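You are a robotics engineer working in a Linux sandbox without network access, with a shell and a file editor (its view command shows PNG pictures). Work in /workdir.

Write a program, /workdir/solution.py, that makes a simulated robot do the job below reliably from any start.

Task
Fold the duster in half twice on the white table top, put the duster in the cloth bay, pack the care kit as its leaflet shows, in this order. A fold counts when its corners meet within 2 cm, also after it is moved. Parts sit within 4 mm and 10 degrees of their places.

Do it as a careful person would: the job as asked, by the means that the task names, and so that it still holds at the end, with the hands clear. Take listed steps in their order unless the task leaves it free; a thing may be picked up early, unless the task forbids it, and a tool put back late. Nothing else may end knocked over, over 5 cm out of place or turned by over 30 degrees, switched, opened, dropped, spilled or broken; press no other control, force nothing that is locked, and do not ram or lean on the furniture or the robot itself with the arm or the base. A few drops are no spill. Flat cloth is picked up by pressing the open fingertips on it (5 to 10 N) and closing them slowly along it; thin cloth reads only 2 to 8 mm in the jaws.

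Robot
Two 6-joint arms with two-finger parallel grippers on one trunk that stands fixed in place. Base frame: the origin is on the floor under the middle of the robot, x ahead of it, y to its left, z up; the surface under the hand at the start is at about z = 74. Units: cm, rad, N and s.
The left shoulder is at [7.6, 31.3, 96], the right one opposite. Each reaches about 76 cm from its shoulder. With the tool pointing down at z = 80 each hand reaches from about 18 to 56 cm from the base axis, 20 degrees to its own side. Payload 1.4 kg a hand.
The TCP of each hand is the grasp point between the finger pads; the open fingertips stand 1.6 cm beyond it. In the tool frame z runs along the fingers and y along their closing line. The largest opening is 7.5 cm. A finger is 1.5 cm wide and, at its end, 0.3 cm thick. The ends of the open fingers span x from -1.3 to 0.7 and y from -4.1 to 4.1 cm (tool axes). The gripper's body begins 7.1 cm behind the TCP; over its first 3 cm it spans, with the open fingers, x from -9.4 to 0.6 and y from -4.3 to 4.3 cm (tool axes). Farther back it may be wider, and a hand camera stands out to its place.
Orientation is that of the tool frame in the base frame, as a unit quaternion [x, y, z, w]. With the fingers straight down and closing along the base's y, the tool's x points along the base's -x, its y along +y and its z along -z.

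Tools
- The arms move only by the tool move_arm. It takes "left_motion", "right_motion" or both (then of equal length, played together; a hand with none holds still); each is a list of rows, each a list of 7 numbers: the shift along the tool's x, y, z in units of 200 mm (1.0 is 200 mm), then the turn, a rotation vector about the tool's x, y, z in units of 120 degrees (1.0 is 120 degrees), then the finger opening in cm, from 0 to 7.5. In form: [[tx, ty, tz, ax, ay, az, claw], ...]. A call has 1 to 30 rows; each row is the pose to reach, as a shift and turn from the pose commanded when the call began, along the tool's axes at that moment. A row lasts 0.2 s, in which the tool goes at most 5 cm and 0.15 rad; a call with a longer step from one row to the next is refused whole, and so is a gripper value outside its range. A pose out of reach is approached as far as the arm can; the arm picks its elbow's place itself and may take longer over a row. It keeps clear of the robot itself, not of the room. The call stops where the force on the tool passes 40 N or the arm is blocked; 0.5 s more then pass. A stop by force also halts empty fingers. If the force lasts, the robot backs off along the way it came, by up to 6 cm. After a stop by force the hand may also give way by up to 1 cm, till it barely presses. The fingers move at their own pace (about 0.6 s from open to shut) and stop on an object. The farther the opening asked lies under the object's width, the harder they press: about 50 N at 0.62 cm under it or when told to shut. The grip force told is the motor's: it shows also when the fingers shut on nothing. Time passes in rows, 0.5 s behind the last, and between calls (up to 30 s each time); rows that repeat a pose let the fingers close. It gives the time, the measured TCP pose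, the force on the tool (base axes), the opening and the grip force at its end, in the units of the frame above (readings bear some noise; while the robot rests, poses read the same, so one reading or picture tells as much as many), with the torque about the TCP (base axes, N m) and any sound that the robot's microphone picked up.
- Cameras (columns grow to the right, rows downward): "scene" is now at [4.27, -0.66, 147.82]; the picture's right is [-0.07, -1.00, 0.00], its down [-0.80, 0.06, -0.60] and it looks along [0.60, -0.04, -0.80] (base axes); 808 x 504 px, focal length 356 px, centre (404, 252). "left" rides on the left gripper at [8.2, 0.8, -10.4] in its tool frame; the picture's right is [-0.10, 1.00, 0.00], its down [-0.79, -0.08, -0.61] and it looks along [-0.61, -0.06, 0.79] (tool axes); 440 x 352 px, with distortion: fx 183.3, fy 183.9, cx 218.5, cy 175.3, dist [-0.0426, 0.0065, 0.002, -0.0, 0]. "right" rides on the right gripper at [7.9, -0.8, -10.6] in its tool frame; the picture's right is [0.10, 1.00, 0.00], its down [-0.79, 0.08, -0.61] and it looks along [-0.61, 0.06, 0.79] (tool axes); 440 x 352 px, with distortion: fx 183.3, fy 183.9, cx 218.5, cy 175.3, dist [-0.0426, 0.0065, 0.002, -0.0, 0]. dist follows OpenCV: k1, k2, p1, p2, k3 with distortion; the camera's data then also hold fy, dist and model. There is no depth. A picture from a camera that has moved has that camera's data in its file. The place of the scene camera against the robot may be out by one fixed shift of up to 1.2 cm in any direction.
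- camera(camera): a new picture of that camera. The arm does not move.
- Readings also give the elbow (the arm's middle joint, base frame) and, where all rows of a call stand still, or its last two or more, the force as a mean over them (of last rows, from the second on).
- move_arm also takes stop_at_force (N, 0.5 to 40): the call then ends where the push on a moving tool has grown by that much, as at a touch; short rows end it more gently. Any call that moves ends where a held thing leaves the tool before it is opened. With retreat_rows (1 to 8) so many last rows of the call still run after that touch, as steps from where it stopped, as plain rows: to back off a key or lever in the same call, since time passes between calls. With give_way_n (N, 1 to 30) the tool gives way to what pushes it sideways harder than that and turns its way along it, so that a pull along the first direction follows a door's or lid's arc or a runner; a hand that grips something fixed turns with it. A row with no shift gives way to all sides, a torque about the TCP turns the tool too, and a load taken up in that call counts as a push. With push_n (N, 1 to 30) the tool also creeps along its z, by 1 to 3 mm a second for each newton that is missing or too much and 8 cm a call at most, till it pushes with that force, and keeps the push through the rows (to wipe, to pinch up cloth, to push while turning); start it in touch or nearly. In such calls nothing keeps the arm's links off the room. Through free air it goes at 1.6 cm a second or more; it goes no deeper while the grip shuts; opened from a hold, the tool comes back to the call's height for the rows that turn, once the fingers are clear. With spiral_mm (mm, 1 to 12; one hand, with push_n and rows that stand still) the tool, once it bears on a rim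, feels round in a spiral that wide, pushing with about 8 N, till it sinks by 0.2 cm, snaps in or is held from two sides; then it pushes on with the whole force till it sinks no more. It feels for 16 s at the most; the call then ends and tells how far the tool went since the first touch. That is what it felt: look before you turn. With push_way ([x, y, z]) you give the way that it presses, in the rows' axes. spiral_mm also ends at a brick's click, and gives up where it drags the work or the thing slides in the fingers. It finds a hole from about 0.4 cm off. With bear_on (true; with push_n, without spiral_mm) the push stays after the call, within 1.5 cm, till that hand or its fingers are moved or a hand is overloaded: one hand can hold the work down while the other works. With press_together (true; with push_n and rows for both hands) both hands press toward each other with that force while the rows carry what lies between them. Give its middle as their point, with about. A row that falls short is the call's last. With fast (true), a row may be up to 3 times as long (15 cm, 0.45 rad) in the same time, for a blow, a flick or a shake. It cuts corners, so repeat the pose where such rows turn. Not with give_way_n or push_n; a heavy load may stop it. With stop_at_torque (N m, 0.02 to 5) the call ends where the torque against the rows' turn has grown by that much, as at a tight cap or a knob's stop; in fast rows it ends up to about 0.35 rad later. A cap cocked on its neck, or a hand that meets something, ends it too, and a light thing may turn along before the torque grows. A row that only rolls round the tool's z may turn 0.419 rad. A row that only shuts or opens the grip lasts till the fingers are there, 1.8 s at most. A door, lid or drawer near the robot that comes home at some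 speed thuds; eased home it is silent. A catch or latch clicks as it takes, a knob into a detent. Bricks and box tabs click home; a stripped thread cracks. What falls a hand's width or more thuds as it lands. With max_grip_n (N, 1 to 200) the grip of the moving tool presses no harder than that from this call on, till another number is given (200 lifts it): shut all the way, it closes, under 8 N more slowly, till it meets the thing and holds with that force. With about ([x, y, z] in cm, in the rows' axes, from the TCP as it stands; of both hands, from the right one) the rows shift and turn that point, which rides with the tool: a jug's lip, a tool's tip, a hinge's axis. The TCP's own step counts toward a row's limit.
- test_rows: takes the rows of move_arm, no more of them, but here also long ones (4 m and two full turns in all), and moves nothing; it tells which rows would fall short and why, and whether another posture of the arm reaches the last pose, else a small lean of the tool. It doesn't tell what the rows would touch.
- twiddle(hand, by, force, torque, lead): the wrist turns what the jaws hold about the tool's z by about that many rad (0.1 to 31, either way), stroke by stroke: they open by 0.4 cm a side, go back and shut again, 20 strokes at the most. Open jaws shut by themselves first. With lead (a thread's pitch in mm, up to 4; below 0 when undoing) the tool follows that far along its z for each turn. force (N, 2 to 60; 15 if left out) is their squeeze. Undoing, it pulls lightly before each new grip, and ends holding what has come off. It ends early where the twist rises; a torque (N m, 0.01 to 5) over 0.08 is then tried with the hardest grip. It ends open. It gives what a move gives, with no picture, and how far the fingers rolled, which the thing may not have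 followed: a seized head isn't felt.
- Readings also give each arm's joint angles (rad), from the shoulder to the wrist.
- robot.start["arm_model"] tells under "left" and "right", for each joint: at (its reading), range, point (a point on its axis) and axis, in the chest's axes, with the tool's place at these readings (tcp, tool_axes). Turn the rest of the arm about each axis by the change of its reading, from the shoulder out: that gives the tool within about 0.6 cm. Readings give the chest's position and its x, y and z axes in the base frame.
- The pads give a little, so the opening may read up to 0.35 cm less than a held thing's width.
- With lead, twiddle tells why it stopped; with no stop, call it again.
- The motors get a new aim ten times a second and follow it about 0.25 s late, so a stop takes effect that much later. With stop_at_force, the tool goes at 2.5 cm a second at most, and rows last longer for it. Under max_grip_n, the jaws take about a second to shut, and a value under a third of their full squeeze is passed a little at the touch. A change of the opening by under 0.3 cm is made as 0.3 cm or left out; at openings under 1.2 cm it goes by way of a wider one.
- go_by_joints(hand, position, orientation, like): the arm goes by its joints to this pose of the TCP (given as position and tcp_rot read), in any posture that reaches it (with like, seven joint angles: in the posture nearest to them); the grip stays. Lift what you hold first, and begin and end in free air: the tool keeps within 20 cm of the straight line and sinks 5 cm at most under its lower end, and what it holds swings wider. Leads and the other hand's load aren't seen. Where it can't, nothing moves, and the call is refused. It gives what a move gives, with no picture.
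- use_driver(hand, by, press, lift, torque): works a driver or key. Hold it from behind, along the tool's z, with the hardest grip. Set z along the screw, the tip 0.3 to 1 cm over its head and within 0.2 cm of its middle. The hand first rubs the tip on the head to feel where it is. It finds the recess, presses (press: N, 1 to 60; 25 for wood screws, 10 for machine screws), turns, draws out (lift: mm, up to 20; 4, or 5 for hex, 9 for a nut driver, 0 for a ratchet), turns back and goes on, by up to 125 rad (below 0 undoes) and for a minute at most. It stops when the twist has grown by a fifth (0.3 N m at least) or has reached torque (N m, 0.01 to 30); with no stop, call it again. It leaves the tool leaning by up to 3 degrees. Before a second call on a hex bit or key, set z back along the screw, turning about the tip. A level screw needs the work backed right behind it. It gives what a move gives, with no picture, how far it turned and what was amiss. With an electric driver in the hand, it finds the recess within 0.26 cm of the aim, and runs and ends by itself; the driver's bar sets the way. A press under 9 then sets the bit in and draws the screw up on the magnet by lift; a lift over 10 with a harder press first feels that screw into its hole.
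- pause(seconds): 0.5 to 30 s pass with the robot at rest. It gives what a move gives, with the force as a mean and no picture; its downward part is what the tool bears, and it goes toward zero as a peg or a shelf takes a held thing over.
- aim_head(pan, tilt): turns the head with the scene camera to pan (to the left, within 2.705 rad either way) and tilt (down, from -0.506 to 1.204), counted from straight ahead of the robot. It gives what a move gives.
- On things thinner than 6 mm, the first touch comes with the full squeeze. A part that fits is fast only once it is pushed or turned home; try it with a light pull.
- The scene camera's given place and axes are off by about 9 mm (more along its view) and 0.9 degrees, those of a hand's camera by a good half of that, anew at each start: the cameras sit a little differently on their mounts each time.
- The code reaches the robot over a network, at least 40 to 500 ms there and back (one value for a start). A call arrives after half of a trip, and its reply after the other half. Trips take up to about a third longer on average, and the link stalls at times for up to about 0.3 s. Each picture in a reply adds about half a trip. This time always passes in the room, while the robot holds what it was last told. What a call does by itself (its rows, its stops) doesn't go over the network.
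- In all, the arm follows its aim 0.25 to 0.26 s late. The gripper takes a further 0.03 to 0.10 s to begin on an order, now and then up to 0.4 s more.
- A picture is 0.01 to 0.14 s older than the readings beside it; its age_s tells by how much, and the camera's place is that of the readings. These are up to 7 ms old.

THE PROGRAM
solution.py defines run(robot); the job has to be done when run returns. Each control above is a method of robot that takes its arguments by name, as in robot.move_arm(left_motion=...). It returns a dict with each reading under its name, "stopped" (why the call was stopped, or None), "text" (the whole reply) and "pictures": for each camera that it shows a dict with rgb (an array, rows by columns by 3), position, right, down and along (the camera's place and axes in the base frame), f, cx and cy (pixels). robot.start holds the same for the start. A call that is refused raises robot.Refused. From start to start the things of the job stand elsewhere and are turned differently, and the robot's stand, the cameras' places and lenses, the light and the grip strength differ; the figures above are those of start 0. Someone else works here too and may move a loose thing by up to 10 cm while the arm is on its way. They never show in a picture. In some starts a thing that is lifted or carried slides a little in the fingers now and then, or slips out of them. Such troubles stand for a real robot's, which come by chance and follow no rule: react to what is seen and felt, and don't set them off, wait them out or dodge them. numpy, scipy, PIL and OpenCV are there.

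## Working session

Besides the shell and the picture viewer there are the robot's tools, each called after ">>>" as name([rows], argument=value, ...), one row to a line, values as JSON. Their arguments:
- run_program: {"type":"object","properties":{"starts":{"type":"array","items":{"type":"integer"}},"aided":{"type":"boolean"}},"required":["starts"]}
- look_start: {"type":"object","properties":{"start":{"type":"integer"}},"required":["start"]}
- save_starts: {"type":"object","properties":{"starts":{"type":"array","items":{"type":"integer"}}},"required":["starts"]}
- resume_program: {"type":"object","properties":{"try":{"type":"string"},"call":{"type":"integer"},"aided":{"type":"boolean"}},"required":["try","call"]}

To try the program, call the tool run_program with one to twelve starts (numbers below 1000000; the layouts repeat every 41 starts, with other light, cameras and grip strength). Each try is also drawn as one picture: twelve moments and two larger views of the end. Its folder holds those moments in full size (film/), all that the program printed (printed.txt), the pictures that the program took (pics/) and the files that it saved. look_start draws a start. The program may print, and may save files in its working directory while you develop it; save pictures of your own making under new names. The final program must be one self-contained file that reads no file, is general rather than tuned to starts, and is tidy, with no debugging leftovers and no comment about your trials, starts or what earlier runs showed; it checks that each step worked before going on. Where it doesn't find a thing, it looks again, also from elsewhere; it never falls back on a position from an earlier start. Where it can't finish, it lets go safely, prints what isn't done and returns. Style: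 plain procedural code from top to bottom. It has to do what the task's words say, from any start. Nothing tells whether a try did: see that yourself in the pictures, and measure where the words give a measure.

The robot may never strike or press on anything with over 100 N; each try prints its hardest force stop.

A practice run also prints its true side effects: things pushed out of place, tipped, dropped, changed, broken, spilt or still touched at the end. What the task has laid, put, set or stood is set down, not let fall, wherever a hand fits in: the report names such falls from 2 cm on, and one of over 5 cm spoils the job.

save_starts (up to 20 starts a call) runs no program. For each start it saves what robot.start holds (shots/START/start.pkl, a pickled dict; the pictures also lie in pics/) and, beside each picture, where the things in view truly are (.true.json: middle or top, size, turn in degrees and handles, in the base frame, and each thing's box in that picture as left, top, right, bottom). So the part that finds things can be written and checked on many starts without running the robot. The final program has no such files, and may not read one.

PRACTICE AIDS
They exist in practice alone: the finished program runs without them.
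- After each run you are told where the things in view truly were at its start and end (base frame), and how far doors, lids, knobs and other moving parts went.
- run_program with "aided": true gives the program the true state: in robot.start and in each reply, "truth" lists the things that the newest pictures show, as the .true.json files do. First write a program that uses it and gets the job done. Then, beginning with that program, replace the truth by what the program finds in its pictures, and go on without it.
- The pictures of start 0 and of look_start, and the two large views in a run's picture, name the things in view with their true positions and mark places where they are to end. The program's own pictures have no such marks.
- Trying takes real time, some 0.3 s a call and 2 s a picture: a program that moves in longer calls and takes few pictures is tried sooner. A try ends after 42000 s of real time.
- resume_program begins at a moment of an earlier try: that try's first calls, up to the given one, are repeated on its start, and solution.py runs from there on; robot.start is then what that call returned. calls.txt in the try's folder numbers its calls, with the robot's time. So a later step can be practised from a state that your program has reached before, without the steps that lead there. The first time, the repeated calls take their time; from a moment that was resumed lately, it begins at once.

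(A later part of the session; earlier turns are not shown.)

```bash
cd /workdir/dev; cat e_cloth.py | head -520
```

```text
# ---------------------------------------------------------------- seeing the duster

CLOTH = 28.8
CLOTH_Z = TABLE_Z + 0.15
SPACING = 0.25


def cloth_mask(view, pale=False):
    """Which pixels show the orange duster. Seen at a flat angle it is pale; against the caddy's card it must not be."""
    view = leaving_out(view, [placed(PARTS[name]["edges"][0], pose) for name, pose in S["parts"].items()])
    caddy = np.vstack([placed(CADDY["edges"][0] * [1, 1, up], S["caddy"]) for up in (0, 1)])
    off_caddy = leaving_out(view, [caddy])["free"] > 0
    red, yellow, _ = np.moveaxis(cv2.GaussianBlur(view["tones"], (0, 0), 0.6), -1, 0)
    core = (red > 0.26) & (red < 0.72) & (yellow > np.where(off_caddy, 0.3 if pale else 0.52, 0.6))
    core = cv2.dilate(cv2.morphologyEx(np.uint8(core), cv2.MORPH_OPEN, np.ones((2, 2))), np.ones((5, 5)))
    return core * (red + yellow > np.where(off_caddy, 0.45 if pale else 0.55, 0.9)) * view["free"]


def cloth_outline(view, middle, reach, z=CLOTH_Z):
    """The duster's outline on the level z within reach of middle, anticlockwise in even steps; or None."""
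    steps = np.arange(-reach, reach, 0.125)
    places = np.stack(np.broadcast_arrays(middle[0] + steps, middle[1] + steps[:, None], z), -1)
    on_table = (np.abs(places[..., :2] - S["table"]) < TABLE_HALF + 2).all(-1)
    covered = sample(np.float32(cloth_mask(view)), project(view, places), 0) * on_table
    contours = cv2.findContours(np.uint8(cv2.GaussianBlur(covered, (0, 0), 1.0) > 0.45), cv2.RETR_EXTERNAL,
                                cv2.CHAIN_APPROX_NONE)[0]
    largest = max(contours, key=cv2.contourArea, default=None)
    if largest is None or cv2.contourArea(largest) < 12 * 64:
        return None
    points = places[largest[:, 0, 1], largest[:, 0, 0], :2]
    points = points if cv2.contourArea(largest, oriented=True) > 0 else points[::-1]
    points = sum(np.roll(points, shift, 0) for shift in (-1, 0, 1)) / 3
    way = np.append(0, np.cumsum(np.linalg.norm(np.diff(points, axis=0), axis=1)))
    return np.stack([np.interp(np.arange(0, way[-1], SPACING), way, column) for column in points.T], 1)


def area_of(outline):
    return cv2.contourArea(np.float32(outline))


def see_cloth(tag=""):
    """The duster's outline from the head; if it does not show there, from the hands that are free."""
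    view = look("scene")
    outline = cloth_outline(view, S["zone"] + [14, 0], 45)
    top(tag, view, outline)  # DEV
    for hand in SIDE:
        if outline is None and not any(map(has_cloth, SIDE)):
            views = overviews(at(S["zone"] + [8, 20 * SIDE[hand]], TABLE_Z), hand)
            outlines = [cloth_outline(view, S["zone"] + [14, 0], 45) for view in views]
            outline = max((one for one in outlines if one is not None), key=area_of, default=None)
    if outline is None:
        raise Failed("the duster is not to be found")
    return outline


def line_of(points):
    """The line through these points: a point on it, its direction, and their mean distance from it."""
    _, sizes, axes = np.linalg.svd(points - points.mean(0), full_matrices=False)
    return points.mean(0), axes[0] * np.sign(axes[0] @ (points[-1] - points[0])), sizes[1] / math.sqrt(len(points))


def leg_of(outline, corner, way, first, last):
    """The outline between two distances from a corner, anticlockwise (way 1) or clockwise."""
    return outline[(corner["index"] + int(way) * np.arange(round(first / SPACING), round(last / SPACING))) % len(outline)]


def corner_at(outline, index, first, last):
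    """The corner at this point of the outline, judged by its legs between two distances from there: its tip, the way
    into the cloth, and a flaw below 1 if it is square. Legs that begin farther off pass over a dog-ear."""
    corner = {"index": index, "tip": outline[index], "legs": last}
    (a, along_a, rough_a), (b, along_b, rough_b) = (line_of(leg_of(outline, corner, way, first, last)) for way in (1, -1))
    angle = wrap(angle_of(along_b) - angle_of(along_a))
    corner["inward"] = heading(angle_of(along_a) + angle % (2 * math.pi) / 2)
    if not 0.6 < angle < 2.5:
        return dict(corner, flaw=9.0)
    crossing = a + along_a * np.linalg.solve(np.column_stack([along_a, -along_b]), b - a)[0]
    blunt = max(0.0, norm(crossing - corner["tip"]) - first + 0.55)
    flaw = norm([(angle - math.pi / 2) / 0.5, max(rough_a, rough_b) / 0.25, blunt / 0.9, 0.6 * (first > 1)])
    return dict(corner, tip=corner["tip"] + (crossing - corner["tip"]) * (flaw < 1) * (1.0 if first > 1 else 0.5), flaw=flaw)


def corners_of(outline):
    """The corners at all points where the outline sticks out."""
    ahead, behind = np.roll(outline, -8, 0) - outline, outline - np.roll(outline, 8, 0)
    bend = np.arctan2(behind[:, 0] * ahead[:, 1] - behind[:, 1] * ahead[:, 0], (ahead * behind).sum(1))
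    sharpest = np.max([np.roll(bend, shift) for shift in range(-7, 8)], 0)
    return [min(corner_at(outline, i, 0.75, 4.75), corner_at(outline, i, 2.75, 7.0), key=lambda corner: corner["flaw"])
            for i in np.nonzero((bend == sharpest) & (bend > 0.6))[0]]


def corner_in(view, corner, reach, z=CLOTH_Z):
    """Fits a right angle to the duster in a close picture, within reach of this corner. Gives it, or None."""
    legs = corner.get("legs", 4.75)
    steps = np.arange(-reach - legs - 1.5, reach + legs + 1.5, 0.1)
    pixels = project(view, np.stack(np.broadcast_arrays(corner["tip"][0] + steps, corner["tip"][1] + steps[:, None], z), -1))
    free = sample(view["free"], pixels, 0)
    inside = cv2.GaussianBlur((2 * sample(np.float32(cloth_mask(view, True)), pixels, 0) - 1) * free, (0, 0), 2.0)
    shifts, best = grid((-reach, -reach), (reach, reach), 0.1), (0.55, None)
    lengths, depths = np.repeat(np.linspace(0.18, 0.95, 13) * legs, 6), np.tile(np.linspace(-0.75, 0.75, 6), 13)
    for turn in np.linspace(-8, 8, 13) / legs ** 2:
        a, b = (heading(angle_of(corner["inward"]) + turn + side * math.pi / 4) for side in (1, -1))
        probes = np.vstack([np.outer(lengths, a) + np.outer(depths, b), np.outer(lengths, b) + np.outer(depths, a)])
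        scores = (sample(inside, (shifts[:, None] + probes - steps[0]) / 0.1) * np.tile(np.sign(depths), 2)).mean(1)
        scores -= 0.02 * np.linalg.norm(shifts, axis=1) + 0.05 * abs(turn)
        if scores.max() > best[0]:
            shift = shifts[scores.argmax()]
            blunt = sample(inside, (shift + np.array([[0.45, 0.45], [0.8, 0.4], [0.4, 0.8]]) @ [a, b] - steps[0]) / 0.1).mean() < 0
            best = (scores.max(), dict(corner, tip=corner["tip"] + shift, inward=unit(a + b), blunt=blunt))
    found = best[1] or corner  # DEV
    keep(view, view["name"] + "_corner", [at(found["tip"] + 3 * k * heading(angle_of(found["inward"]) + s * math.pi / 4), z) for k in (0, 1) for s in (1, -1)])  # DEV
    print("corner", view["name"], "%.2f" % best[0], corner["tip"], found["tip"] - corner["tip"], "%.2f" % wrap(angle_of(found["inward"]) - angle_of(corner["inward"])), near_corner(found["tip"]), "BLUNT" * int(found.get("blunt", 0)))  # DEV
    return best[1]


def rectangle_of(outline):
    """The rectangle round an outline: its middle, its long side's heading (ahead or to the right), length and width."""
    middle, sizes, angle = cv2.minAreaRect(np.float32(outline))
    angle = wrap(math.radians(angle + 90 * (sizes[1] > sizes[0])) + math.pi / 4, math.pi) - math.pi / 4
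    return np.array(middle), angle, max(sizes), min(sizes)


def openness(outline):
    return area_of(outline) / CLOTH ** 2


# ---------------------------------------------------------------- holding the duster

# A scoop has one fingertip on the table this far outside an edge and the other on the cloth this far inside.
OUTSIDE, DEPTH = 1.2, 4.0
# The hands face each other over the edge that they hold, this far in from the corners of one layer, or of several.
INSET, SAFE_INSET = 1.4, 2.1
# Held by a hem, the duster hangs this long. One layer reads less than TWO_LAYERS between the fingers.
HANGS, TWO_LAYERS = 25.8, 0.26
# Laying an end down, the fingers trail by this angle and stop this far short of its place.
TRAIL, HELD = 0.65, 2.6
# The hands keep an edge taut by drawing this much apart.
TAUT = 0.6


class LostHold(Exception):
    """The duster is not in the fingers as it should be."""


def has_cloth(hand):
    return S["grip"][hand] < 0.5 and gap(hand) > max(0.07, S["grip"][hand] + 0.03)


def tip_of(hand):
    return placed(TIP, S["pose"][hand])


def between_hands():
    return (tip_of("left") - tip_of("right"))[:2]


def holding(hand, spot, height, R, towards=None):
    """The pose with the fingertips at this height over spot, leaning outwards as far as the reach needs."""
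    tip = at(spot, S["felt table"][hand] + height)
    axis = at(left_of(heading(bearing(hand, spot)) if towards is None else towards), 0)
    for lean in np.arange(0, 1.2, 0.025):
        leant = rot(-lean * axis) @ R
        if margin(hand, tip - leant @ TIP, leant, slice(1, 4)) > 0.1:
            break
    return tip - leant @ TIP, leant


def pitch_for(span):
    """How far two hands that face each other lean apart, with their fingertips this far from each other."""
    return max(0.22, 1.12 - 0.045 * span)


def facing(end, ahead, span, stations):
    """The ways of both hands, facing each other across a line that runs ahead to end, through stations: how far
    short of that end, how high, and how much the fingers trail."""
    along = left_of(ahead)
    return {hand: [holding(hand, end + side * span / 2 * along - short * ahead, height,
                           rot(at(along * sum(trail), 0)) @ tool(angle_of(-side * along), pitch_for(span)), ahead)
                   for short, height, *trail in stations] for hand, side in SIDE.items()}


def abreast(stations, span):
    """The same over the zone, through stations (how far from its near end, how high)."""
    return facing(S["zone"], heading(0), span, [(-x, height) for x, height in stations])


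def in_caddy_frame(spots):
    return (spots - S["caddy"][0][:2]) @ S["caddy"][1][:2, :2]


def level_at(spot):
    """How high over the table the duster rests at this spot."""
    x, y = in_caddy_frame(spot)
    if abs(x) > CADDY_HALF[0] or abs(y) > CADDY_HALF[1]:
        return 0.0
    return FLOOR_Z if x > BAY_X - BAY_HALF else FOAM_Z


def cloth_obstacles():
    """What a hand has to keep off when it reaches for the duster, which may lie on the caddy or in its bay."""
    things = obstacles(("duster", "caddy", "bay"))
    pieces = [(-11, 0, 6.35, 11, FOAM_Z - 0.6)] + [(BAY_X + 10.8 * x, 10.8 * y, 0.5 + 10.5 * abs(y), 0.5 + 10.5 * abs(x), RIM_Z)
                                                   for x, y in ((1, 0), (-1, 0), (0, 1), (0, -1))]
    for k, (x, y, half_x, half_y, height) in enumerate(pieces):
        things[k] = (chain(S["caddy"], (np.array([x, y, 0]), np.eye(3))), np.array([half_x, half_y, height]), False)
    return things


def pinching(hand, spot, yaws, pitch):
    """The first pose with both fingertips on spot, closing across one of yaws and clear of everything; or None."""
    things = cloth_obstacles()
    for yaw in yaws:
        for lean in sorted(pitch + np.arange(-0.7, 0.6, 0.1), key=lambda lean: abs(lean - pitch - 0.01)):
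            R = tool(yaw, lean)
            pose = (at(spot, TABLE_Z + level_at(spot) + 0.7 * abs(math.sin(lean))) - R @ TIP, R)
            if -0.55 < lean < 0.75 and min(margin(hand, *raised(pose, up)) for up in (0, 5)) > 0.08 and \
                    clearance(placed(hand_points(5.5), raised(pose, 0.3)), things) > 0.6 and has_room(hand, pose):
                return pose
    return None


def hold_at(hand, spot, yaws, pitch, corner=None, inward=(0.0, 0.0)):
    """A plan for a pinch, or None if the hand cannot get there. The hand's camera will aim it by the corner, and the
    finger on the inward side will keep its place."""
    pose = pinching(hand, spot, yaws, pitch)
    return pose and {"pose": pose, "spot": spot, "yaws": np.array(yaws), "pitch": pitch, "corner": corner,
                     "inward": np.array(inward)}


def corner_hold(hand, corner, way, pitch, inset, top_only):
    """The plan for scooping up the edge that leaves a corner anticlockwise (way 1) or clockwise; or only its top layer."""
    along, inward = (heading(angle_of(corner["inward"]) + turn * way) for turn in (-math.pi / 4, math.pi / 4))
    spot = corner["tip"] + along * inset + inward * (3.1 if top_only else (DEPTH - OUTSIDE) / 2)
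    return hold_at(hand, spot, angle_of(along) + np.array([0, 0.25, -0.25]), pitch, corner, inward * (not top_only))


def fit_together(holds):
    """Whether both hands can take their holds, and the poses a little higher, without meeting each other."""
    if not all(holds.values()):
        return False
    poses = {hand: holds[hand]["pose"] for hand in SIDE}
    clouds = [placed(hand_points(5.5), pose) for pose in poses.values()]
    nearer = 0.5 * unit(poses["right"][0] - poses["left"][0]) - [0, 1.2, 0]
    ways = {hand: [(poses[hand][0] + nearer * side * inward + UP * up, poses[hand][1])
                   for inward, up in ((-6, 14), (1, 14), (1, 9), (1, 5), (1, 0.5))] for hand, side in SIDE.items()}
    return cKDTree(clouds[0]).query(clouds[1])[0].min() > 2.5 and accepted(ways)


def approach(goals):
    """Takes the empty hands over everything to these poses; one after the other if they meet on the way."""
    ways = {hand: way_over(hand, goal) for hand, goal in goals.items()}
    if not travel({hand: way[:1] * (max(map(len, ways.values())) - len(way)) + way for hand, way in ways.items()}):
        withdraw([hand for hand in SIDE if not has_cloth(hand)])
        if not all(go_over(hand, goal) for hand, goal in sorted(goals.items(), key=lambda pair: -pair[1][0][0])):
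            raise LostHold


def press(frames, force, **options):
    """Runs the rows with the fingertips pressed on what lies under them."""
    down = np.mean([R.T @ -UP for _, R, _ in frames[0].values()], 0)
    return play(frames, push_n=force, push_way=[float(v) for v in unit(down)], **options)


def give_of(hand, pose):
    """How far a pressed arm gives: outwards, and along its fingers."""
    return 0.018 * (pose[0] - BASE[hand])[:2] + 1.3 * pose[1][:2, 2]


def bear_evenly(poses, opening, force):
    """Presses the open fingertips down at these poses and rolls the hands till both tips bear alike."""
    shifts = {hand: -give_of(hand, pose) for hand, pose in poses.items()}
    turns = {hand: at(0.025 * left_of(heading(bearing(hand, p))), 0) for hand, (p, R) in poses.items()}
    gains, levers = {hand: 0.02 for hand in poses}, {hand: 0.0 for hand in poses}
    for rows in (7, 3, 3, 3, 3, 3):
        press([{hand: (S["aim"][hand][0] + at(shifts[hand] * share, -0.04 * (k + 1)),
                       rot(turns[hand] * share) @ S["aim"][hand][1], opening) for hand in poses}
               for k, share in enumerate(np.linspace(0, 1, rows) if rows > 3 else np.ones(rows))], force)
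        bearing_well = []
        for hand, pose in poses.items():
            axis = unit(np.cross(pose[1][:, 1], UP))
            twist, load = axis @ S["last"][hand + "_wrist_torque"], S["last"][hand + "_ft_force"][2]
            lever = np.clip(100 * twist / max(load, 3.0) / (opening / 2), -1, 1)
            gains[hand] *= 0.55 if lever * levers[hand] < -0.1 else 1.0
            shifts[hand], turns[hand] = 0.5 * (placed(TIP, pose) - tip_of(hand))[:2], gains[hand] * lever * axis
            levers[hand] = lever
            bearing_well.append(abs(lever) < 0.45 and load > 0.7 * force)
            print("   bear", hand, "%.2f" % lever, load, -2 * shifts[hand])  # DEV
        if all(bearing_well):
            break
    for hand, pose in poses.items():
        S["felt table"][hand] = TABLE_Z + np.clip((tip_of(hand) - placed(TIP, pose))[2] - 0.1, -0.7, 0.7)


def closing(hand, inward, openings):
    """The hand's poses while its fingers close, the one on the inward side keeping its place."""
    p, R = S["aim"][hand]
    inner = R[:, 1] * np.sign(R[:2, 1] @ inward) / 2 * S.get("share", 1)
    return [(p + inner * (openings[0] - now) - UP * 0.04 * (k + 1), R, float(now)) for k, now in enumerate(openings)]


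def pinch(holds, opening, force):
    """Pinches up the cloth as planned and lifts it a little."""
    poses = {hand: hold["pose"] for hand, hold in holds.items()}
    if not play(rows_through([{hand: (*raised(pose, up), opening) for hand, pose in poses.items()} for up in (3.0, 1.2, 0.8)], 3.0)):
        raise LostHold
    behind = {hand: np.clip(S["aim"][hand][0] - S["pose"][hand][0], -0.8, 0.8) for hand in poses}
    play([{hand: (p + behind[hand] * [1, 1, 0.5] + UP * 0.5, R, opening) for hand, (p, R) in poses.items()}] * 2)
    bear_evenly(poses, opening, force)
    shut = S.get("shut", {"left": 0, "right": 0})
    down = {hand: tip_of(hand) - placed(TIP, pose) for hand, pose in poses.items()}  # DEV
    for _ in range(3):
        opening = min(opening, max(map(gap, poses)))
        openings = [opening] + list(np.arange(opening - 0.4, 0.5, -0.4))
        rows = [closing(hand, holds[hand]["inward"], openings + [shut[hand]] * 2) for hand in poses]
        if press([dict(zip(poses, frame)) for frame in zip(*rows)], force):
            break
    S["grip"].update({hand: shut[hand] for hand in poses})
    print("   shut", [(gap(hand), S["last"][hand + "_gripper_force"]) for hand in poses])  # DEV
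    got = {hand: tip_of(hand) - placed(TIP, pose) for hand, pose in poses.items()}  # DEV
    play(rows_through([{hand: (*raised(S["aim"][hand], 4.0), shut[hand]) for hand in poses}] * 2, 2.0))
    resync(*poses)
    for hand in poses: print("   pinch", hand, placed(TIP, poses[hand])[:2], "down", down[hand], "got", got[hand], "gap", gap(hand), S["last"][hand + "_gripper_force"], near_corner(tip_of(hand)[:2]))  # DEV


def aimed(hand, hold, layers):
    """The same plan after a look with the hand's camera; None if the duster is no longer there, or its corner is
    not found where several layers are to be taken."""
    view, corner, spot = look(hand), hold["corner"], hold["spot"]
    z = CLOTH_Z + 0.1 * (layers - 1) + level_at(spot)
    seen = corner and corner_in(view, corner, 2.5, z)
    if seen is None:
        pixels = project(view, np.column_stack([grid(spot - 3.5, spot + 3.5, 0.5), np.full(225, z)]))
        covered = sample(np.float32(cloth_mask(view, True)), pixels, 0).sum()
        return hold if covered >= 0.15 * sample(view["free"], pixels, 0).sum() and layers == 1 else None
    turn = wrap(angle_of(seen["inward"]) - angle_of(corner["inward"]))
    R = rot([0, 0, turn])[:2, :2]
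    return hold_at(hand, seen["tip"] + R @ (spot - corner["tip"]), hold["yaws"] + turn, hold["pitch"], seen, R @ hold["inward"])


def hovering(hold):
    """The pose over a hold from which the hand's camera also sees its corner."""
    p, R = hold["pose"]
    return p + at(0.3 * (hold["corner"]["tip"] - hold["spot"]) if hold["corner"] else (0, 0), 5.0), R


def take_up(holds, opening=DEPTH + OUTSIDE, force=6, layers=1):
    """The hands go to their holds and pinch up the duster; one that gets nothing tries again. Gives the holds taken."""
    S["grip"].update({hand: opening for hand in holds})
    approach({hand: hovering(hold) for hand, hold in holds.items()})
    hands = list(holds)
    for _ in range(3):
        holds = dict(holds, **{hand: aimed(hand, holds[hand], layers) for hand in hands})
        if not all(holds.values()):
            break
        pinch({hand: holds[hand] for hand in hands}, opening, force)
        hands = [hand for hand in holds if not has_cloth(hand)]
        if not hands:
            return holds
        opening += 0.6 * (layers == 1)
        play([{hand: (*hovering(holds[hand]), opening) for hand in hands}] * 3)
    raise LostHold


def carry_cloth(ways, step=3.0):
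    """Takes the hands that hold the duster along their ways. After a stop they go on if they still hold it."""
    frames = rows_through(frames_along(ways, step))
    for _ in range(4):
        if play(frames) or not all(map(has_cloth, ways)):
            break
        nearest = np.argmin([sum(norm(frame[hand][0] - S["pose"][hand][0]) for hand in ways) for frame in frames])
        frames = frames[min(nearest + 2, len(frames) - 1):]
    if not all(has_cloth(hand) and norm(way[-1][0] - S["pose"][hand][0]) < 8 for hand, way in ways.items()):
        raise LostHold


def let_go(*hands, wide=3.0):
    """Opens the fingers close over the table and lifts them off the cloth."""
    play([{hand: (*raised(S["aim"][hand], 0.05 * k), wide * min(k, 5) / 5) for hand in hands} for k in range(1, 7)])
    travel({hand: [raised(S["aim"][hand], 7.0)] for hand in hands}, step=2.5)


def withdraw(hands=tuple(SIDE)):
    """Takes the hands up and apart, then out of the head's view."""
    ways = {}
    for hand in hands:
        p, R = S["aim"][hand]
        if abs(p[1]) < 40:
            away = p + [max(0.0, 28 - p[0]), 8 * SIDE[hand], 7 * (p[2] < 92)]
            ways[hand] = [(away, wrist_pose(hand, away, wrist_angles(hand, p, R)))]
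    if ways:
        travel(ways)
    park(*hands)


def trailing_way(hand):
    """A way that lifts the duster off the table and draws it across the zone, so that its farthest corner trails."""
    side, here = SIDE[hand], tip_of(hand)[:2]
    first, last = S["zone"] + [7, -16 * side], S["zone"] + [12, 18 * side]
    way = [(here, 8 + 2 * level_at(here)), (0.6 * here + 0.4 * (S["zone"] + [12, 0]), 28), (first + [2, 6 * side], 39), (first, 39),
           (0.9 * first + 0.1 * last, 34), (0.1 * first + 0.9 * last, 4), (last, 2)]
    return [holding(hand, spot, height, tool(-0.7 * side, 0.3)) for spot, height in way]


def lay_aside():
    """After a mishap: lays down in the zone what a hand still holds, and takes the hands away."""
    resync(*SIDE)
    holders = [hand for hand in SIDE if has_cloth(hand)]
    high = any(tip_of(hand)[2] > TABLE_Z + 8 for hand in holders)
    if len(holders) == 2 and high:
        travel(abreast([(2, 20), (20, 2)], max(11.0, norm(between_hands()) - 1)))
    empty = [hand for hand in SIDE if hand not in holders]
    S["grip"].update({hand: 3.0 for hand in empty})
    withdraw(empty)
    if len(holders) == 1 and high:
        travel({holders[0]: trailing_way(holders[0])})
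    if holders:
        travel({hand: [raised(S["aim"][hand], min(0.0, TABLE_Z + level_at(tip_of(hand)[:2]) + 2 - tip_of(hand)[2]))]
                for hand in holders})
        let_go(*holders)
    withdraw()


# ---------------------------------------------------------------- spreading the duster

def hanging_stations(x):
    """Stations that lift the duster from where the hands hold it till it hangs free at x."""
    here = (tip_of("left") + tip_of("right"))[0] / 2 - S["zone"][0]
    return [(0.85 * here + 0.15 * x, 13), (0.4 * here + 0.6 * x, 25), (x, HANGS + 4)]


def lay_out(span, length=None):
    """Lifts the duster by both hands and lays it down going away from the robot, so that its lower end trails.
    If it is not known how it hangs, the hands first draw it taut."""
    first = 21.0 - S["zone"][0] if length else -4.0
    carry_cloth(abreast(hanging_stations(first), span))
    while span - norm(between_hands()) < 1.2 and span < 40 and not length:
        span += 2.5
        carry_cloth(abreast([(first, HANGS + 4)], span))
    if not length:
        span = norm(between_hands())
        length = HANGS - 6 * (span > 31)
    print("taut at", round(norm(between_hands()), 1), gap("left"), gap("right"), tr())  # DEV
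    # The lower end first only grazes the table, so that it trails and does not tuck under.
    carry_cloth(abreast([(first, length + 0.8)] * 4 + [(5, length - 0.9), (9, length - 3), (length + 3, 2.2)], span), 2.0)
    let_go("left", "right")
    S["trailing"] = S["zone"]


def edge_holds(corners, inset, top_only, way=1):
    """The plans for both hands at the corners of an edge that faces the robot (way 1) or away from it."""
    pitch = pitch_for(norm(corners["left"]["tip"] - corners["right"]["tip"]) - 2 * inset)
    return {hand: corner_hold(hand, corner, way * SIDE[hand], pitch, inset, top_only) for hand, corner in corners.items()}


def by_edge(outline, corners):
    """Hangs the duster by the corners of an edge. If that is a whole hem, it is folded in half; else laid out."""
    top_only = openness(outline) < 0.6
    holds = edge_holds(corners, SAFE_INSET if top_only else INSET, top_only)
    if not fit_together(holds):
        return False
    top("edge", pts=[hold["spot"] for hold in holds.values()], outline=outline); print("EDGE", top_only)  # DEV
    if not top_only and norm(corners["left"]["tip"] - corners["right"]["tip"]) > 27.6: mark("edge%d" % _N[0])  # DEV
    seen = [hold["corner"] for hold in take_up(holds).values()]
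    length = norm(seen[0]["tip"] - seen[1]["tip"])
    whole = not top_only and length > CLOTH - 0.6 and not any(corner.get("blunt", True) for corner in seen)
    whole = whole or S.get("lenient") and length > 27.5  # DEV
    span = norm(between_hands())
    print("   edge %.2f span %.2f" % (length, span), whole, gap("left"), gap("right"))  # DEV
    if not (whole and max(map(gap, SIDE)) < TWO_LAYERS and first_fold(span + TAUT)):
        lay_out(span, HANGS - top_only)
    return True


def turn_out(near, far, holds, mirrored):
    """The near hand takes a corner, the other one the edge beside it. They hang the duster and lay it out sideways,
    so that the corner's other edge comes to face the robot."""
    take_up(holds)
    side, span = SIDE[near], np.clip(norm(between_hands()), 17.0, 19.5)
    across, out = heading(-0.44 * side), heading(1.13 * side)
    inner = np.array([max(30.0, S["zone"][0] + 3), max(-10.0, S["table"][1] - 7) if near == "left" else 10.0])
    start, way = (inner - out * 2, out) if mirrored else (inner + out * (HANGS + 3), -out)

    def ways(stations):
        return {near: [holding(near, spot, height, tool(angle_of(across), 0.3)) for spot, height in stations],
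                far: [holding(far, spot + span * across, max(height, 3.5), tool(bearing(far, spot + span * across)))
                      for spot, height in stations]}

    carry_cloth({hand: [raised(S["aim"][hand], 8.0)] for hand in SIDE})
    carry_cloth(ways([(start + 8 * way + [2, 0], HANGS + 6), (start, HANGS + 6)]))
    stations = ((0, HANGS + 1.5), (2, HANGS - 1), (HANGS + 1, 3.5), (HANGS + 4, 0.8))
    carry_cloth(ways([(start + way * gone, height) for gone, height in stations]))
    let_go(*SIDE, wide=5.0)
    S["trailing"] = start


def by_corner(outline, corner, way):
    """Takes a square corner and the straight edge that leaves it this way round."""
    leg = leg_of(outline, corner, way, 0, 26)
    near, far = sorted(SIDE, key=lambda hand: SIDE[hand] * (leg[81] - corner["tip"])[1])
    at_corner = corner_hold(near, corner, way, 0.3, SAFE_INSET, openness(outline) < 0.6)
    for k in (81, 89, 73, 95) if at_corner else ():
        spot = leg[k] + 3.0 * way * left_of(unit(leg[k + 8] - leg[k - 8]))
        holds = {near: at_corner, far: hold_at(far, spot, bearing(far, spot) + np.array([0, 0.5, -0.5, 1, -1]), 0.0)}
        if fit_together(holds):
            top("turn", pts=[hold["spot"] for hold in holds.values()], outline=outline); print("TURN", near, way)  # DEV
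            turn_out(near, far, holds, way != SIDE[near])
            return True
    return False


def end_hold(hand, end, other):
    """The plan for pinching a point that sticks out, facing the other hand."""
    along = other - end["tip"]
    inward = unit(end["inward"] + 0.3 * unit(along))
    return hold_at(hand, end["tip"] + 2.7 * inward, [angle_of(inward + weight * unit(along)) for weight in (0.5, 2, 9)],
                   pitch_for(norm(along) - 4))


def by_ends(outline, left, right):
```

```bash
cd /workdir/dev; sed -n 520,845p e_cloth.py
```

```text
def by_ends(outline, left, right):
    """Takes two points that stick out and lays the duster out between them."""
    holds = {"left": end_hold("left", left, right["tip"]), "right": end_hold("right", right, left["tip"])}
    if not fit_together(holds):
        return False
    top("ends", pts=[hold["spot"] for hold in holds.values()], outline=outline); print("ENDS")  # DEV
    take_up(holds)
    lay_out(max(norm(between_hands()) - 1, 15.0))
    return True


def by_point(outline, edge, inward):
    """One hand takes the top layer near the border and draws the duster across the zone. The other one takes the
    corner that trails, and both lay it out."""
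    for hand in sorted(SIDE, key=lambda hand: norm(edge - BASE[hand][:2]) + 15 * SIDE[hand] * inward[1]):
        hold = hold_at(hand, edge + 4.2 * inward, angle_of(inward) + np.array([0, 0.5, -0.5, math.pi, 1, -1]), 0.1)
        if hold:
            break
    else:
        return False
    top("trail", pts=[hold["spot"]], outline=outline); print("TRAIL")  # DEV
    take_up({hand: hold}, 4.6)
    carry_cloth({hand: trailing_way(hand)}, 3.5)
    other, held = other_hand(hand), tip_of(hand)[:2]
    tail = max(corners_of(see_cloth("tail")), key=lambda end: norm(end["tip"] - held), default=None)
    hold = tail and norm(tail["tip"] - held) > 18 and end_hold(other, tail, held)
    if hold and gap(hand) < 0.45:
        take_up({other: hold})
        lay_out(max(norm(between_hands()) - 1, 15.0))
    else:
        let_go(hand)
        S["trailing"] = tail["tip"] if tail else S["zone"]
    return True


def ways_to_spread(outline):
    """What the duster might be taken by: (merit, the step, its arguments)."""
    corners, middle, is_open, found = corners_of(outline), outline.mean(0), openness(outline) > 0.33, []
    for first in corners:
        from_tail, flaw = norm(first["tip"] - S["trailing"]), min(first["flaw"], 1.5)
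        found.append((8 + 25 * (not is_open) + 0.5 * norm(first["tip"] - middle) - 0.2 * from_tail - 2 * flaw, by_point,
                      (first["tip"], unit(first["inward"] + unit(middle - first["tip"])))))
        for way in (1, -1):
            rough = line_of(leg_of(outline, first, way, 1, 21))[2]
            if flaw < 1 and rough < 0.55 and is_open:
                found.append((39 - 8 * flaw - 0.3 * from_tail - 10 * rough, by_corner, (first, way)))
        for second in corners:
            between, along = first["tip"] - second["tip"], (second["index"] - first["index"]) % len(outline) * SPACING
            length, flaws = norm(between), (flaw, min(second["flaw"], 1.5))
            if unit(between)[1] > 0.5 and length > 17:
                found.append((min(length, 28) - 4 * sum(flaws) - 0.3 * (first["tip"] + second["tip"] - 2 * middle)[0],
                              by_ends, (first, second)))
                if max(flaws) < 1.1 and 24.5 < length < CLOTH + 1.2 and 21 < along < length + 1.5 and openness(outline) > 0.45:
                    merit = 65 if length > CLOTH - 1.2 else 40
                    found.append((merit - sum(flaws), by_edge, ({"left": first, "right": second},)))
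    for k in range(0, len(outline), 16):
        found.append((0.0, by_point, (outline[k - 4], left_of(unit(outline[k] - outline[k - 8])))))
    return found


def spread_more(outline, chance):
    """Makes the most promising step towards a duster that hangs by one hem; chance varies the choice."""
    def rank(way):
        return chance * S["dice"].normal() - way[0] + 15 * (way[1] is not by_corner and way[1].__name__ == S["last step"])

    for _, step, arguments in sorted(ways_to_spread(outline), key=rank):
        if step(outline, *arguments):
            S["last step"] = step.__name__
            return
    raise Failed("the duster lies out of reach")


# ---------------------------------------------------------------- folding

# How far short of the far end, and how high, the hands pass as they lay half of the duster down and turn back over it.
FOLDING = [(10.5, 20), (15, 17.3), (18.3, 14.5), (16, 11), (13, 9.2), (9.5, 6.3, 0.3 * TRAIL)]


def end_corners(end, outward, width):
    """By hand, the corners of an end of this width as they should be."""
    along = left_of(outward) * np.sign(outward[0])
    return {hand: {"tip": end + side * width / 2 * along, "inward": unit(-outward - side * along)} for hand, side in SIDE.items()}


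def far_corners(end, width, z):
    """By hand, the corners of the end that lies on the table, as the hands' cameras show them."""
    return {hand: corner_in(look(hand), corner, 4.0, z) for hand, corner in end_corners(end, heading(0), width).items()}


def slip_off(way, *hands):
    """Lets go of what was laid down going this way: the upper fingers open, then the lower ones slide out."""
    start, frames = {hand: S["aim"][hand] for hand in hands}, []
    steps = [(opening, 0, 0) for opening in (0.7, 1.4, 2.0, 2.0)] + [(2.0, ahead, 0) for ahead in np.arange(0.7, 5.0, 0.7)]
    for opening, ahead, up in steps + [(2.0, 5.3, 1.0), (2.0, 5.3, 3.5)]:
        frames.append({})
        for hand, (p, R) in start.items():
            tip = placed(TIP, (p, R)) + R[:, 1] * np.sign(R[:2, 1] @ -way) * opening / 2 + at(way * ahead, up)
            frames[-1][hand] = (*holding(hand, tip[:2], tip[2] - S["felt table"][hand], R), opening)
    play(frames)


def lay_on(end, ahead, span, height):
    """Lays the end that the hands hold on the far end."""
    carry_cloth(facing(end, ahead, span, [(HELD + 3.5, height + 2.3, TRAIL), (HELD + 0.8, height + 0.5, TRAIL)]
                       + [(HELD, height, TRAIL)] * 2), 1.2)
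    for hand in SIDE: watch(hand, "down"); print(S["pose"][hand][1][:, 2], "tip-end", ((tip_of(hand)[:2] - end) @ np.array([ahead, left_of(ahead)]).T), span / 2)  # DEV
    slip_off(ahead, *SIDE)


def rub(frames, force):
    """Sets the fingers down on the duster, runs the frames with them pressed on it, and lifts them."""
    S["grip"].update({hand: frames[0][hand][2] for hand in SIDE})
    approach({hand: raised(frames[0][hand], 4.0) for hand in SIDE})
    if play(rows_through([{hand: (p + UP * up, R, opening) for hand, (p, R, opening) in frames[0].items()}
                          for up in (1.5, 0.3, 0.3)], 2.0)):
        press([{hand: (p - at(give_of(hand, (p, R)), 0) * min(k / 4, 1), R, opening) for hand, (p, R, opening) in frame.items()}
               for k, frame in enumerate(frames[:1] * 5 + frames + frames[-1:] * 2)], force)
    for hand in SIDE: st(hand, "rubbed"); print("   off", tip_of(hand) - placed(TIP, frames[-1][hand]))  # DEV
    travel({hand: [raised(S["aim"][hand], 3.0)] for hand in SIDE}, 2.0)


def smooth(hand, corner, way, aside):
    """One fingertip pins the duster down short of this corner, the other one sweeps this way out over it."""
    spot = corner - 6.3 * way + aside
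    pose = pinching(hand, spot + way, [bearing(hand, spot) + wrap(angle_of(way) + math.pi / 2 - bearing(hand, spot), math.pi)], 0.1)
    if pose is None:
        return
    R = rot(at(-left_of(way) * S.get("bias", 0.06), 0)) @ pose[1]
    outwards = R[:, 1] * np.sign(R[:2, 1] @ way)
    p = at(spot, S["felt table"][hand] + 0.5) - R @ TIP
    S["grip"][hand] = 0.6
    approach({hand: raised((p, R), 3.0)})
    if play(rows_through([{hand: (p + UP * up, R, 0.6)} for up in (1.2, 0.3, 0.3)], 2.0)):
        openings = [0.6] * 5 + list(np.arange(1.0, 7.6, 0.5)) + [OPEN] * 2
        press([{hand: (p - at(give_of(hand, (p, R)), 0) * min(k / 6, 0.6) + outwards * (opening - 0.6) / 2, R, float(opening))}
               for k, opening in enumerate(openings)], 3)
        st(hand, "smoothed"); print("   pin off", tip_of(hand) - outwards * 3.45 - placed(TIP, (p, R)))  # DEV
    travel({hand: [raised(S["aim"][hand], 4.0)]}, 2.0)
    watch(hand, "smoothed"); print("SMOOTHED", way, layers(S["ahead"]) if S["folds"] == 2 else strip_err(S["ahead"]))  # DEV


def first_fold(span):
    """With a hem in the hands: hangs the duster, lays its lower half down towards the robot and the hem on its far
    end. Tells whether that end came to lie flat; if not, the hands still hold the duster."""
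    end = np.array([max(42.5, S["zone"][0] + 14.5), S["zone"][1]])
    for _ in range(3):
        carry_cloth(abreast(hanging_stations(end[0] + 8 - S["zone"][0]), span))
        carry_cloth(facing(end, heading(0), span, [(-8, HANGS + 0.8)] * 4 + [(1, HANGS - 0.9), (5, 23)] + FOLDING), 1.5)
        far = far_corners(end, CLOTH, CLOTH_Z)
        between = all(corner and not corner["blunt"] for corner in far.values()) and far["left"]["tip"] - far["right"]["tip"]
        print("FAR", between, norm(between), tr())  # DEV
        if abs(norm(between) - CLOTH - 0.15) < 1.05:
            end, ahead = (far["left"]["tip"] + far["right"]["tip"]) / 2, -left_of(unit(between))
            lay_on(end, ahead, span, 1.1)
            S["folds"] = 1
            samples1(end, ahead)  # DEV
            return True
    return False


def unfold(outline):
    """Takes the top layer of a first fold that has gone wrong and lays the duster out again."""
    middle, angle, length, width = rectangle_of(outline)
    ahead = heading(angle + math.pi / 2)
    holds = edge_holds(end_corners(middle + ahead * width / 2, ahead, length), SAFE_INSET, True, -1)
    print("UNFOLD")  # DEV
    if fit_together(holds):
        take_up(holds)
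        lay_out(CLOTH - 4.8, HANGS - 1)


def turn_strip(outline):
    """Presses both hands on the duster that is folded once and turns it on the table till it points ahead."""
    middle, first, _, _ = rectangle_of(outline)
    goal, frames = S["zone"] + [17, -1], []
    for share in np.linspace(0, 1, 20):
        angle, centre = first * (1 - share), middle + share * (goal - middle)
        frames.append({hand: (*holding(hand, centre - side * 9 * heading(angle), 0.5, rot([-0.3 * side * math.cos(angle), 0, 0])
                                       @ tool(angle + 0.455 - 0.925 * side)), 0) for hand, side in SIDE.items()})
    rub(frames, 4)


def left_behind(hand, corner):
    """Whether the hand's camera still shows cloth on the table where this corner lay."""
    view, outward = look(hand), -heading(angle_of(corner["inward"]) + SIDE[hand] * math.pi / 4)
    steps = grid((-0.5, 1.0), (1.5, 4.0), 0.5)
    spots = corner["tip"] + steps @ [outward, left_of(outward) * SIDE[hand]]
    pixels = project(view, np.column_stack([spots, np.full(len(spots), CLOTH_Z)]))
    covered = sample(np.float32(cloth_mask(view, True)), pixels, 0).sum() / (sample(view["free"], pixels, 0).sum() + 1)
    S["far"] = (corner["tip"], outward); sample_view(view, "got" + hand, heading(0)); print("BEHIND", hand, "%.2f" % covered)  # DEV
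    return covered > 0.3


def second_fold(outline):
    """Folds the strip into a square: scoops up its near end, draws the strip into reach, and lays that end on the far
    one by the hands' cameras."""
    middle, angle, length, width = rectangle_of(outline)
    holds = edge_holds(end_corners(middle - heading(angle) * length / 2, -heading(angle), width), SAFE_INSET, False)
    if not all(holds.values()):
        raise LostHold
    holds = take_up(holds, layers=2)
    span, here = norm(between_hands()) + TAUT / 2, (tip_of("left") + tip_of("right"))[:2] / 2
    carry_cloth(facing(here, heading(angle), span, [(-3.5, 6)]), 2.0)
    if any([left_behind(hand, hold["corner"]) for hand, hold in holds.items()]):
        print("SCOOP", gap("left"), gap("right"), "missed", tr())  # DEV
        carry_cloth({hand: [raised(hold["pose"], up) for up in (2.5, 0.7)] for hand, hold in holds.items()}, 1.5)
        let_go(*SIDE, wide=5.0)
        raise LostHold
    print("SCOOP", gap("left"), gap("right"), norm(between_hands()), tr())  # DEV
    end = np.array([max(43.0, S["table"][0] - 18), S["zone"][1]])
    carry_cloth(facing(here, heading(angle), span, [(-4, 13)]), 2.0)
    carry_cloth(facing(end, heading(0), span, [(7, 21)] + FOLDING), 1.5)
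    far = far_corners(end, width, CLOTH_Z + 0.2)
    print("far", far, layers(heading(0)))  # DEV
    if not all(far.values()):
        raise LostHold
    ahead = -left_of(unit(far["left"]["tip"] - far["right"]["tip"]))
    end = far["left"]["tip"] - left_of(ahead) * (span / 2 + SAFE_INSET) + 0.4 * ahead
    lay_on(end, ahead, span, 1.3)
    S["folds"], S["open corner"] = 2, angle_of(ahead) + math.pi / 4
    samples2(end, ahead, width)  # DEV
    withdraw(["right"])
    mark("laid")  # DEV
    tip = far["left"]["tip"]
    smooth("left", tip, ahead, -1.5 * left_of(ahead))
    smooth("left", tip, left_of(ahead), -1.5 * ahead)
    smooth("left", tip, heading(S["open corner"]), 0.0)


# ---------------------------------------------------------------- putting the duster in the bay

def diagonal_of(outline):
    """The middle of the folded duster, and the way from there to its open corner."""
    middle, angle, length, width = rectangle_of(outline)
    S["open corner"] += wrap(angle + math.pi / 4 - S["open corner"], math.pi / 2)
    out = heading(S["open corner"])
    return middle, out * (width + length) / math.sqrt(8)


def stow(outline):
    """Scoops up the corner where both creases meet, which holds all layers alike, and tows the duster into the bay."""
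    middle, diagonal = diagonal_of(outline)
    inward, depth = unit(diagonal), 5.0
    hold = hold_at("right", middle - diagonal + inward * (depth - OUTSIDE) / 2,
                   angle_of(inward) - math.pi / 2 + np.array([0, 0.2, -0.2, 0.4]), 0.1,
                   {"tip": middle - diagonal, "inward": inward}, inward)
    if hold is None:
        raise LostHold
    pose = take_up({"right": hold}, depth + OUTSIDE, 8, 4)["right"]["pose"]
    watch("right", "got"); print("GOT", layers(heading(S["open corner"] - math.pi / 4)))  # DEV
    here, bay = tip_of("right")[:2], placed(np.array([BAY_X, 0, 0]), S["caddy"])[:2]
    way = heading(angle_of(S["caddy"][1][:, 0]) - 0.87)
    swing = wrap(angle_of(way) - angle_of(-diagonal))
    approach = np.maximum(bay - 25 * way, [28, -math.inf])
    stations = [(here - 2 * unit(diagonal), 3, 0), (0.6 * here + 0.4 * approach, 3, 0.6), (approach, 3.5, 1)]
    stations += [(bay + way * gone, height, 1) for gone, height in ((-19, 6), (-14, 7), (-9, 6.5), (-1.5, 5.2))]
    carry_cloth({"right": [holding("right", spot, height, rot([0, 0, swing * share]) @ pose[1])
                           for spot, height, share in stations]}, 1.5)
    watch("right", "wall"); print("WALL", layers(heading(angle_of(-way) - math.pi / 4)))  # DEV
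    carry_cloth({"right": [holding("right", bay + way * gone, height, rot([0, 0, swing]) @ pose[1])
                           for gone, height in ((2, 3.2), (5.5, 1.6))]}, 1.2)
    R = S["aim"]["right"][1]
    play([{"right": (*holding("right", bay + way * (5.5 + opening / 2), 1.6, R), opening)} for opening in (0.6, 1.2, 1.8, 2.4, 3.0, 3.0)])
    travel({"right": [(S["aim"]["right"][0] - R[:, 2] * 5, R), raised(S["aim"]["right"], 8.0)]}, 2.0)
    S["folds"], S["open corner"] = 3, angle_of(-way)


def corner_view(hand, outline):
    """A close picture of the folded duster's open corner, from outside and above."""
    middle, diagonal = diagonal_of(outline)
    spot = middle + diagonal - 2.5 * unit(diagonal)
    S["grip"][hand] = OPEN
    yaw = bearing(hand, spot) + np.clip(wrap(angle_of(-diagonal) - bearing(hand, spot)), -1.85, 1.85)
    go_over(hand, holding(hand, spot, 3.0 + 4 * level_at(spot), tool(yaw, 0.0)))
    return look(hand)


def is_strip(outline):
    _, _, length, width = rectangle_of(outline)
    print("is_strip", width, length, area_of(outline) / (width * length))  # DEV
    return 13.9 < width < 15.7 and 28 < length < 31.5 and area_of(outline) > 0.9 * width * length


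def is_square(outline):
    _, _, length, width = rectangle_of(outline)
    print("is_square", width, length, area_of(outline) / (width * length))  # DEV
    return 13.5 < width and length < 16.3 and area_of(outline) > 0.84 * width * length


def is_in_bay(outline):
    return np.abs(in_caddy_frame(outline) - [BAY_X, 0]).max() < BAY_HALF + 0.6


# ---------------------------------------------------------------- the cloth's place

def choose_zone():
    """The middle of the near end of the patch of table on which the duster is spread."""
    x, y = S["table"]
    S["zone"] = np.array([max(25.0, x - 33), max(y + 1.5, -3.0)])
    S["felt table"] = {hand: TABLE_Z for hand in SIDE}


def in_zone(spots, extra=0.0):
    x, y = (spots - S["zone"]).T
    return (x < 40 + extra) & (y < 25 + extra)


def note_duster(outline):
    (x, y), sizes, angle = cv2.minAreaRect(np.float32(outline))
    S["duster"] = ((np.array([x, y, TABLE_Z]), rot([0, 0, math.radians(angle)])), np.append(sizes, 4.4) / 2, False)


def clear_zone():
    """Stands the parts that are in the duster's way farther to the left."""
    for _ in range(16):
        check_parts()
        extra = {name: 5.0 if name == "bottle" else PARTS[name]["size"][0] / 2 - 1 for name in S["parts"]}
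        names = [name for name, pose in S["parts"].items() if in_zone(pose[0][:2], extra[name])]
        names.sort(key=lambda name: (name != "bottle", norm(S["parts"][name][0][:2] - BASE["left"][:2])))
        if not any(shift_part("left", name, S["zone"] + [8, 40], lambda spots: ~in_zone(spots, extra[name] + 1.5))
                   for name in names):
            print("zone left with", names)  # DEV
            break
        park("left")
```

```bash
cd /workdir/dev; cat m0.py l0.py u0.py n9.py e9.py; cat r.sh
```

```text
def cycles(limit, most=9, upto=3):
    t0, chance, done = S['last']['time'], 0.0, 0
    S.setdefault('trailing', S['zone']); S.setdefault('last step', ''); S.setdefault('folds', 0); S.setdefault('felt table', {hand: TABLE_Z for hand in SIDE})
    S.setdefault('variant', int(abs(S['table'][0]) * 100)); S['sample'] = True
    losses = 0
    while S['last']['time'] < t0 + limit and done < most:
        try:
            withdraw()
            outline = see_cloth('loop')
            pickle.dump((outline, tr(), gauge()), open('o%03d.pkl' % _N[0], 'wb'))
            note_duster(outline)
            folds = S['folds'] if losses < 4 else 0
            middle, angle, length, width = rectangle_of(outline)
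            if folds == 3:
                print('INBAY', is_in_bay(outline), is_square(outline))
                sample_view(corner_view('right', outline), 'bay', heading(S['open corner'] - math.pi / 4)); park('right')
                S['folds'], done = 0, done + 1
                S['trailing'] = sum(diagonal_of(outline))
            elif folds == 2 and is_square(outline):
                mark('packet%d' % _N[0])
                sample_view(corner_view('left', outline), 'packet', heading(S['open corner'] - math.pi / 4)); park('left')
                stow(outline)
            elif folds == 1 and is_strip(outline) and abs(angle) > 0.45:
                print('HALF', strip_err(heading(angle + math.pi / 2))); mark('half%d' % _N[0])
                turn_strip(outline)
            elif folds == 1 and is_strip(outline):
                set_layers(outline); print('STRIP', angle, strip_err(heading(angle + math.pi / 2))); mark('strip%d' % _N[0])
                second_fold(outline)
            elif folds == 1 and abs(angle) > 1.1 and length > 27 and width < 18:
                print('REJECTED', 1, dists()); S['folds'] = 0
                unfold(outline)
            else:
                if S['folds']:
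                    print('REJECTED', S['folds'], dists()); chance = 0.0
                    S['trailing'] = sum(diagonal_of(outline)) if S['folds'] == 2 else middle + left_of(heading(angle)) * width / 2 - heading(angle) * length / 2
                S['folds'] = 0
                chance += 0.5
                spread_more(outline, chance + 4 * losses)
            losses = 0
        except LostHold:
            import traceback
            print('LOST', gap('left'), gap('right'), [f.name for f in traceback.extract_tb(__import__('sys').exc_info()[2])][1:]); lay_aside(); losses += 1

def run(robot):
    begin(robot)
    survey_things(calibrate())
    choose_zone(); park('left', 'right'); print('zone', S['zone'], S['table'])
    S['dice'] = np.random.default_rng(0)
    try:
        note_duster(see_cloth('start'))
        bring_pockets_in_reach(); park('left', 'right')
        clear_zone()
        cycles(700, 2)
    except Failed as e:
        print('FAILED', e)

def uvz(p):
    O, U = S['frame']
    q = np.atleast_2d(p) - at(O, 74)
    return np.stack([q[:, :2] @ U, q[:, :2] @ left_of(U), q[:, 2]], 1).round(1).tolist()

def state(tag):
    C = np.array(tr()[0])[S['layers']] + at(gauge(), 0)
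    print(tag, uvz(C), 'R', uvz(tip_of('right')), gap('right'))

def set_layers(U):
    C = np.array(tr()[0]); o = np.argsort(C[:, :2] @ U); far, near = list(o[2:]), list(o[:2])
    mate = {f: next((n for n in near if (n - f) % 2), near[0]) for f in far}
    far.sort(key=lambda f: C[f, 2] + C[mate[f], 2])
    S['layers'] = [far[0], far[1], mate[far[1]], mate[far[0]]]

def truly(i):
    return np.array(tr()[0])[S['layers'][i]][:2] + gauge()

def skim(hand, a, b, height=0.6, opening=0.0, tilt=0.55):
    way = unit(b - a)
    yaw = bearing(hand, b) + wrap(angle_of(way) + math.pi / 2 - bearing(hand, b), math.pi)
    R = rot(at(left_of(way) * tilt, 0)) @ tool(yaw, 0.0)
    S['grip'][hand] = opening
    travel({hand: [holding(hand, a, 5.0, R)]})
    travel({hand: [holding(hand, a, height + 0.8, R)] * 3}, 1.5)
    lag = np.clip(S['aim'][hand][0][2] - S['pose'][hand][0][2], -1, 1)
    travel({hand: [holding(hand, a + 1.5 * way, height + lag, R), holding(hand, (a + b) / 2, height + lag, R)]}, 0.8)
    print('   skim', uvz(tip_of(hand)), lag, S['last'][hand + '_ft_force'])
    travel({hand: [holding(hand, b, height + lag, R)]}, 0.8)
    print('   skim', uvz(tip_of(hand)), S['last'][hand + '_ft_force'])
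    travel({hand: [holding(hand, b, 4.0, R)]}, 2.0)

def end_view(tag):
    O, U = S['frame']; V = left_of(U)
    S['grip']['right'] = OPEN
    travel({'right': [holding('right', O + U * 9 + V * 6.5, 6.5, tool(angle_of(-U), 0.15))]})
    watch('right', tag); print(tag.upper(), layers(U))

def pin(spot, yaw, pitch, opening):
    S['grip']['left'] = opening
    pose = holding('left', spot, 0.5, tool(yaw, pitch))
    go_over('left', raised(pose, 4))
    play(rows_through([{'left': (*raised(pose, up), opening)} for up in (1.2, 0.3, 0.3)], 2.0))
    press([{'left': (pose[0] - at(give_of('left', pose), 0) * min(k / 4, 1), pose[1], opening)} for k in range(7)], 6, bear_on=True)

def run(robot):
    global DEPTH
    v = variant() % 4; print('variant', v)
    resume(robot, '082_start7', 'half34'); S['share'] = 0
    outline = see_cloth('loop'); note_duster(outline)
    middle, angle, length, width = rectangle_of(outline)
    U = heading(angle); V = left_of(U); O = middle - V * width / 2
    S['frame'] = (O, U); set_layers(U); print(O, U)
    K = {'tip': O - U * length / 2, 'inward': unit(U + V)}
    inset, high, tilts, DEPTH = [(1.8, 7, (0, 0, 0.2, 0.3, 0.4), 2.4), (3.0, 7, (0, 0, 0.2, 0.3, 0.4), 2.4), (2.4, 6, (0, 0.2, 0.4, 0.55, 0.7), 2.4), (2.4, 8, (0, 0, 0, 0.1, 0.3), 2.4)][v]
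    hold = corner_hold('right', K, -1, 0.15, inset, False)
    hold = take_up({'right': hold}, DEPTH + OUTSIDE, layers=2)['right']
    watch('right', 'got')
    U = unit(truly(0) - truly(3)); V = left_of(U); O = truly(0) - 14.4 * U - 14.4 * V; S['frame'] = (O, U); state('GOT')
    def pose(u, v_, z, trail, yaw=0.0):
        return holding('right', O + U * u + V * v_, z, rot([0, 0, yaw]) @ rot(at(V * trail, 0)) @ tool(angle_of(V), 0.15))
    def go(*a):
        carry_cloth({'right': [pose(*a)]}, 1.2)
    for k, ((u, z), t) in enumerate(zip([(-9, 0.75 * high), (-3, high), (3, high), (8, 0.75 * high), (12, 2.6)], tilts)):
        go(u, inset, z, t)
        if k: watch('right', 'a%d' % k); state('A%d' % k)
    O = truly(0) - 14.4 * U - 14.4 * V; S['frame'] = (O, U)
    go(13.2, inset, 1.2, 0.9); go(13.2, inset, 1.2, 0.9)
    watch('right', 'down'); top('down'); state('DOWN')
    slip_off(U, 'right')
    end_view('side')
    withdraw(); top('end')

def cloth_mask(view):
    a, b, light = np.moveaxis(cv2.GaussianBlur(view["tones"], (0, 0), 0.7), -1, 0)
    return np.uint8((a > 0.27) & (a < 0.7) & (b > 0.55)) * view["free"]

def run(robot):
    begin(robot)
    views = calibrate()
    print('calibrated')
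    survey_things(views)
    park('left', 'right')
    v = look('scene')
    c = max(cv2.findContours(cloth_mask(v), cv2.RETR_EXTERNAL, cv2.CHAIN_APPROX_NONE)[0], key=cv2.contourArea)
    P = on_plane(v, c[:, 0], 75)[:, :2]
    (x, y), (w, h), a = cv2.minAreaRect(P.astype(np.float32))
    S['duster'] = ((np.array([x, y, 75.5]), rot([0, 0, d(a)])), np.array([w / 2, h / 2, 2.0]), False)
    print(S['duster'])
    dump('survey')
    try:
        y0 = S['caddy'][0][1]
        bring_pockets_in_reach()
        for name in PARTS:
            pack(name)
            print('packed', name)
        slide_caddy_sideways(y0)
    except Failed as e:
        print('FAILED', e)
    park('left', 'right')
    snap()
#!/bin/bash
# r.sh n regex height : logs + montage of the newest n runs
cd /workdir/runs; rs=$(ls | tail -$1)
for r in $rs; do echo == $r; grep -E "^ *[0-9.]+ +[A-Z]{1,}[0-9]* |pinch|  skim" $r/log.txt | cut -c8- | tr -d '[],' | cut -c1-170; tail -5 $r/printed.txt; done; date
cd ../dev; W=1950 python3 sel.py "$2" $3 $rs
```

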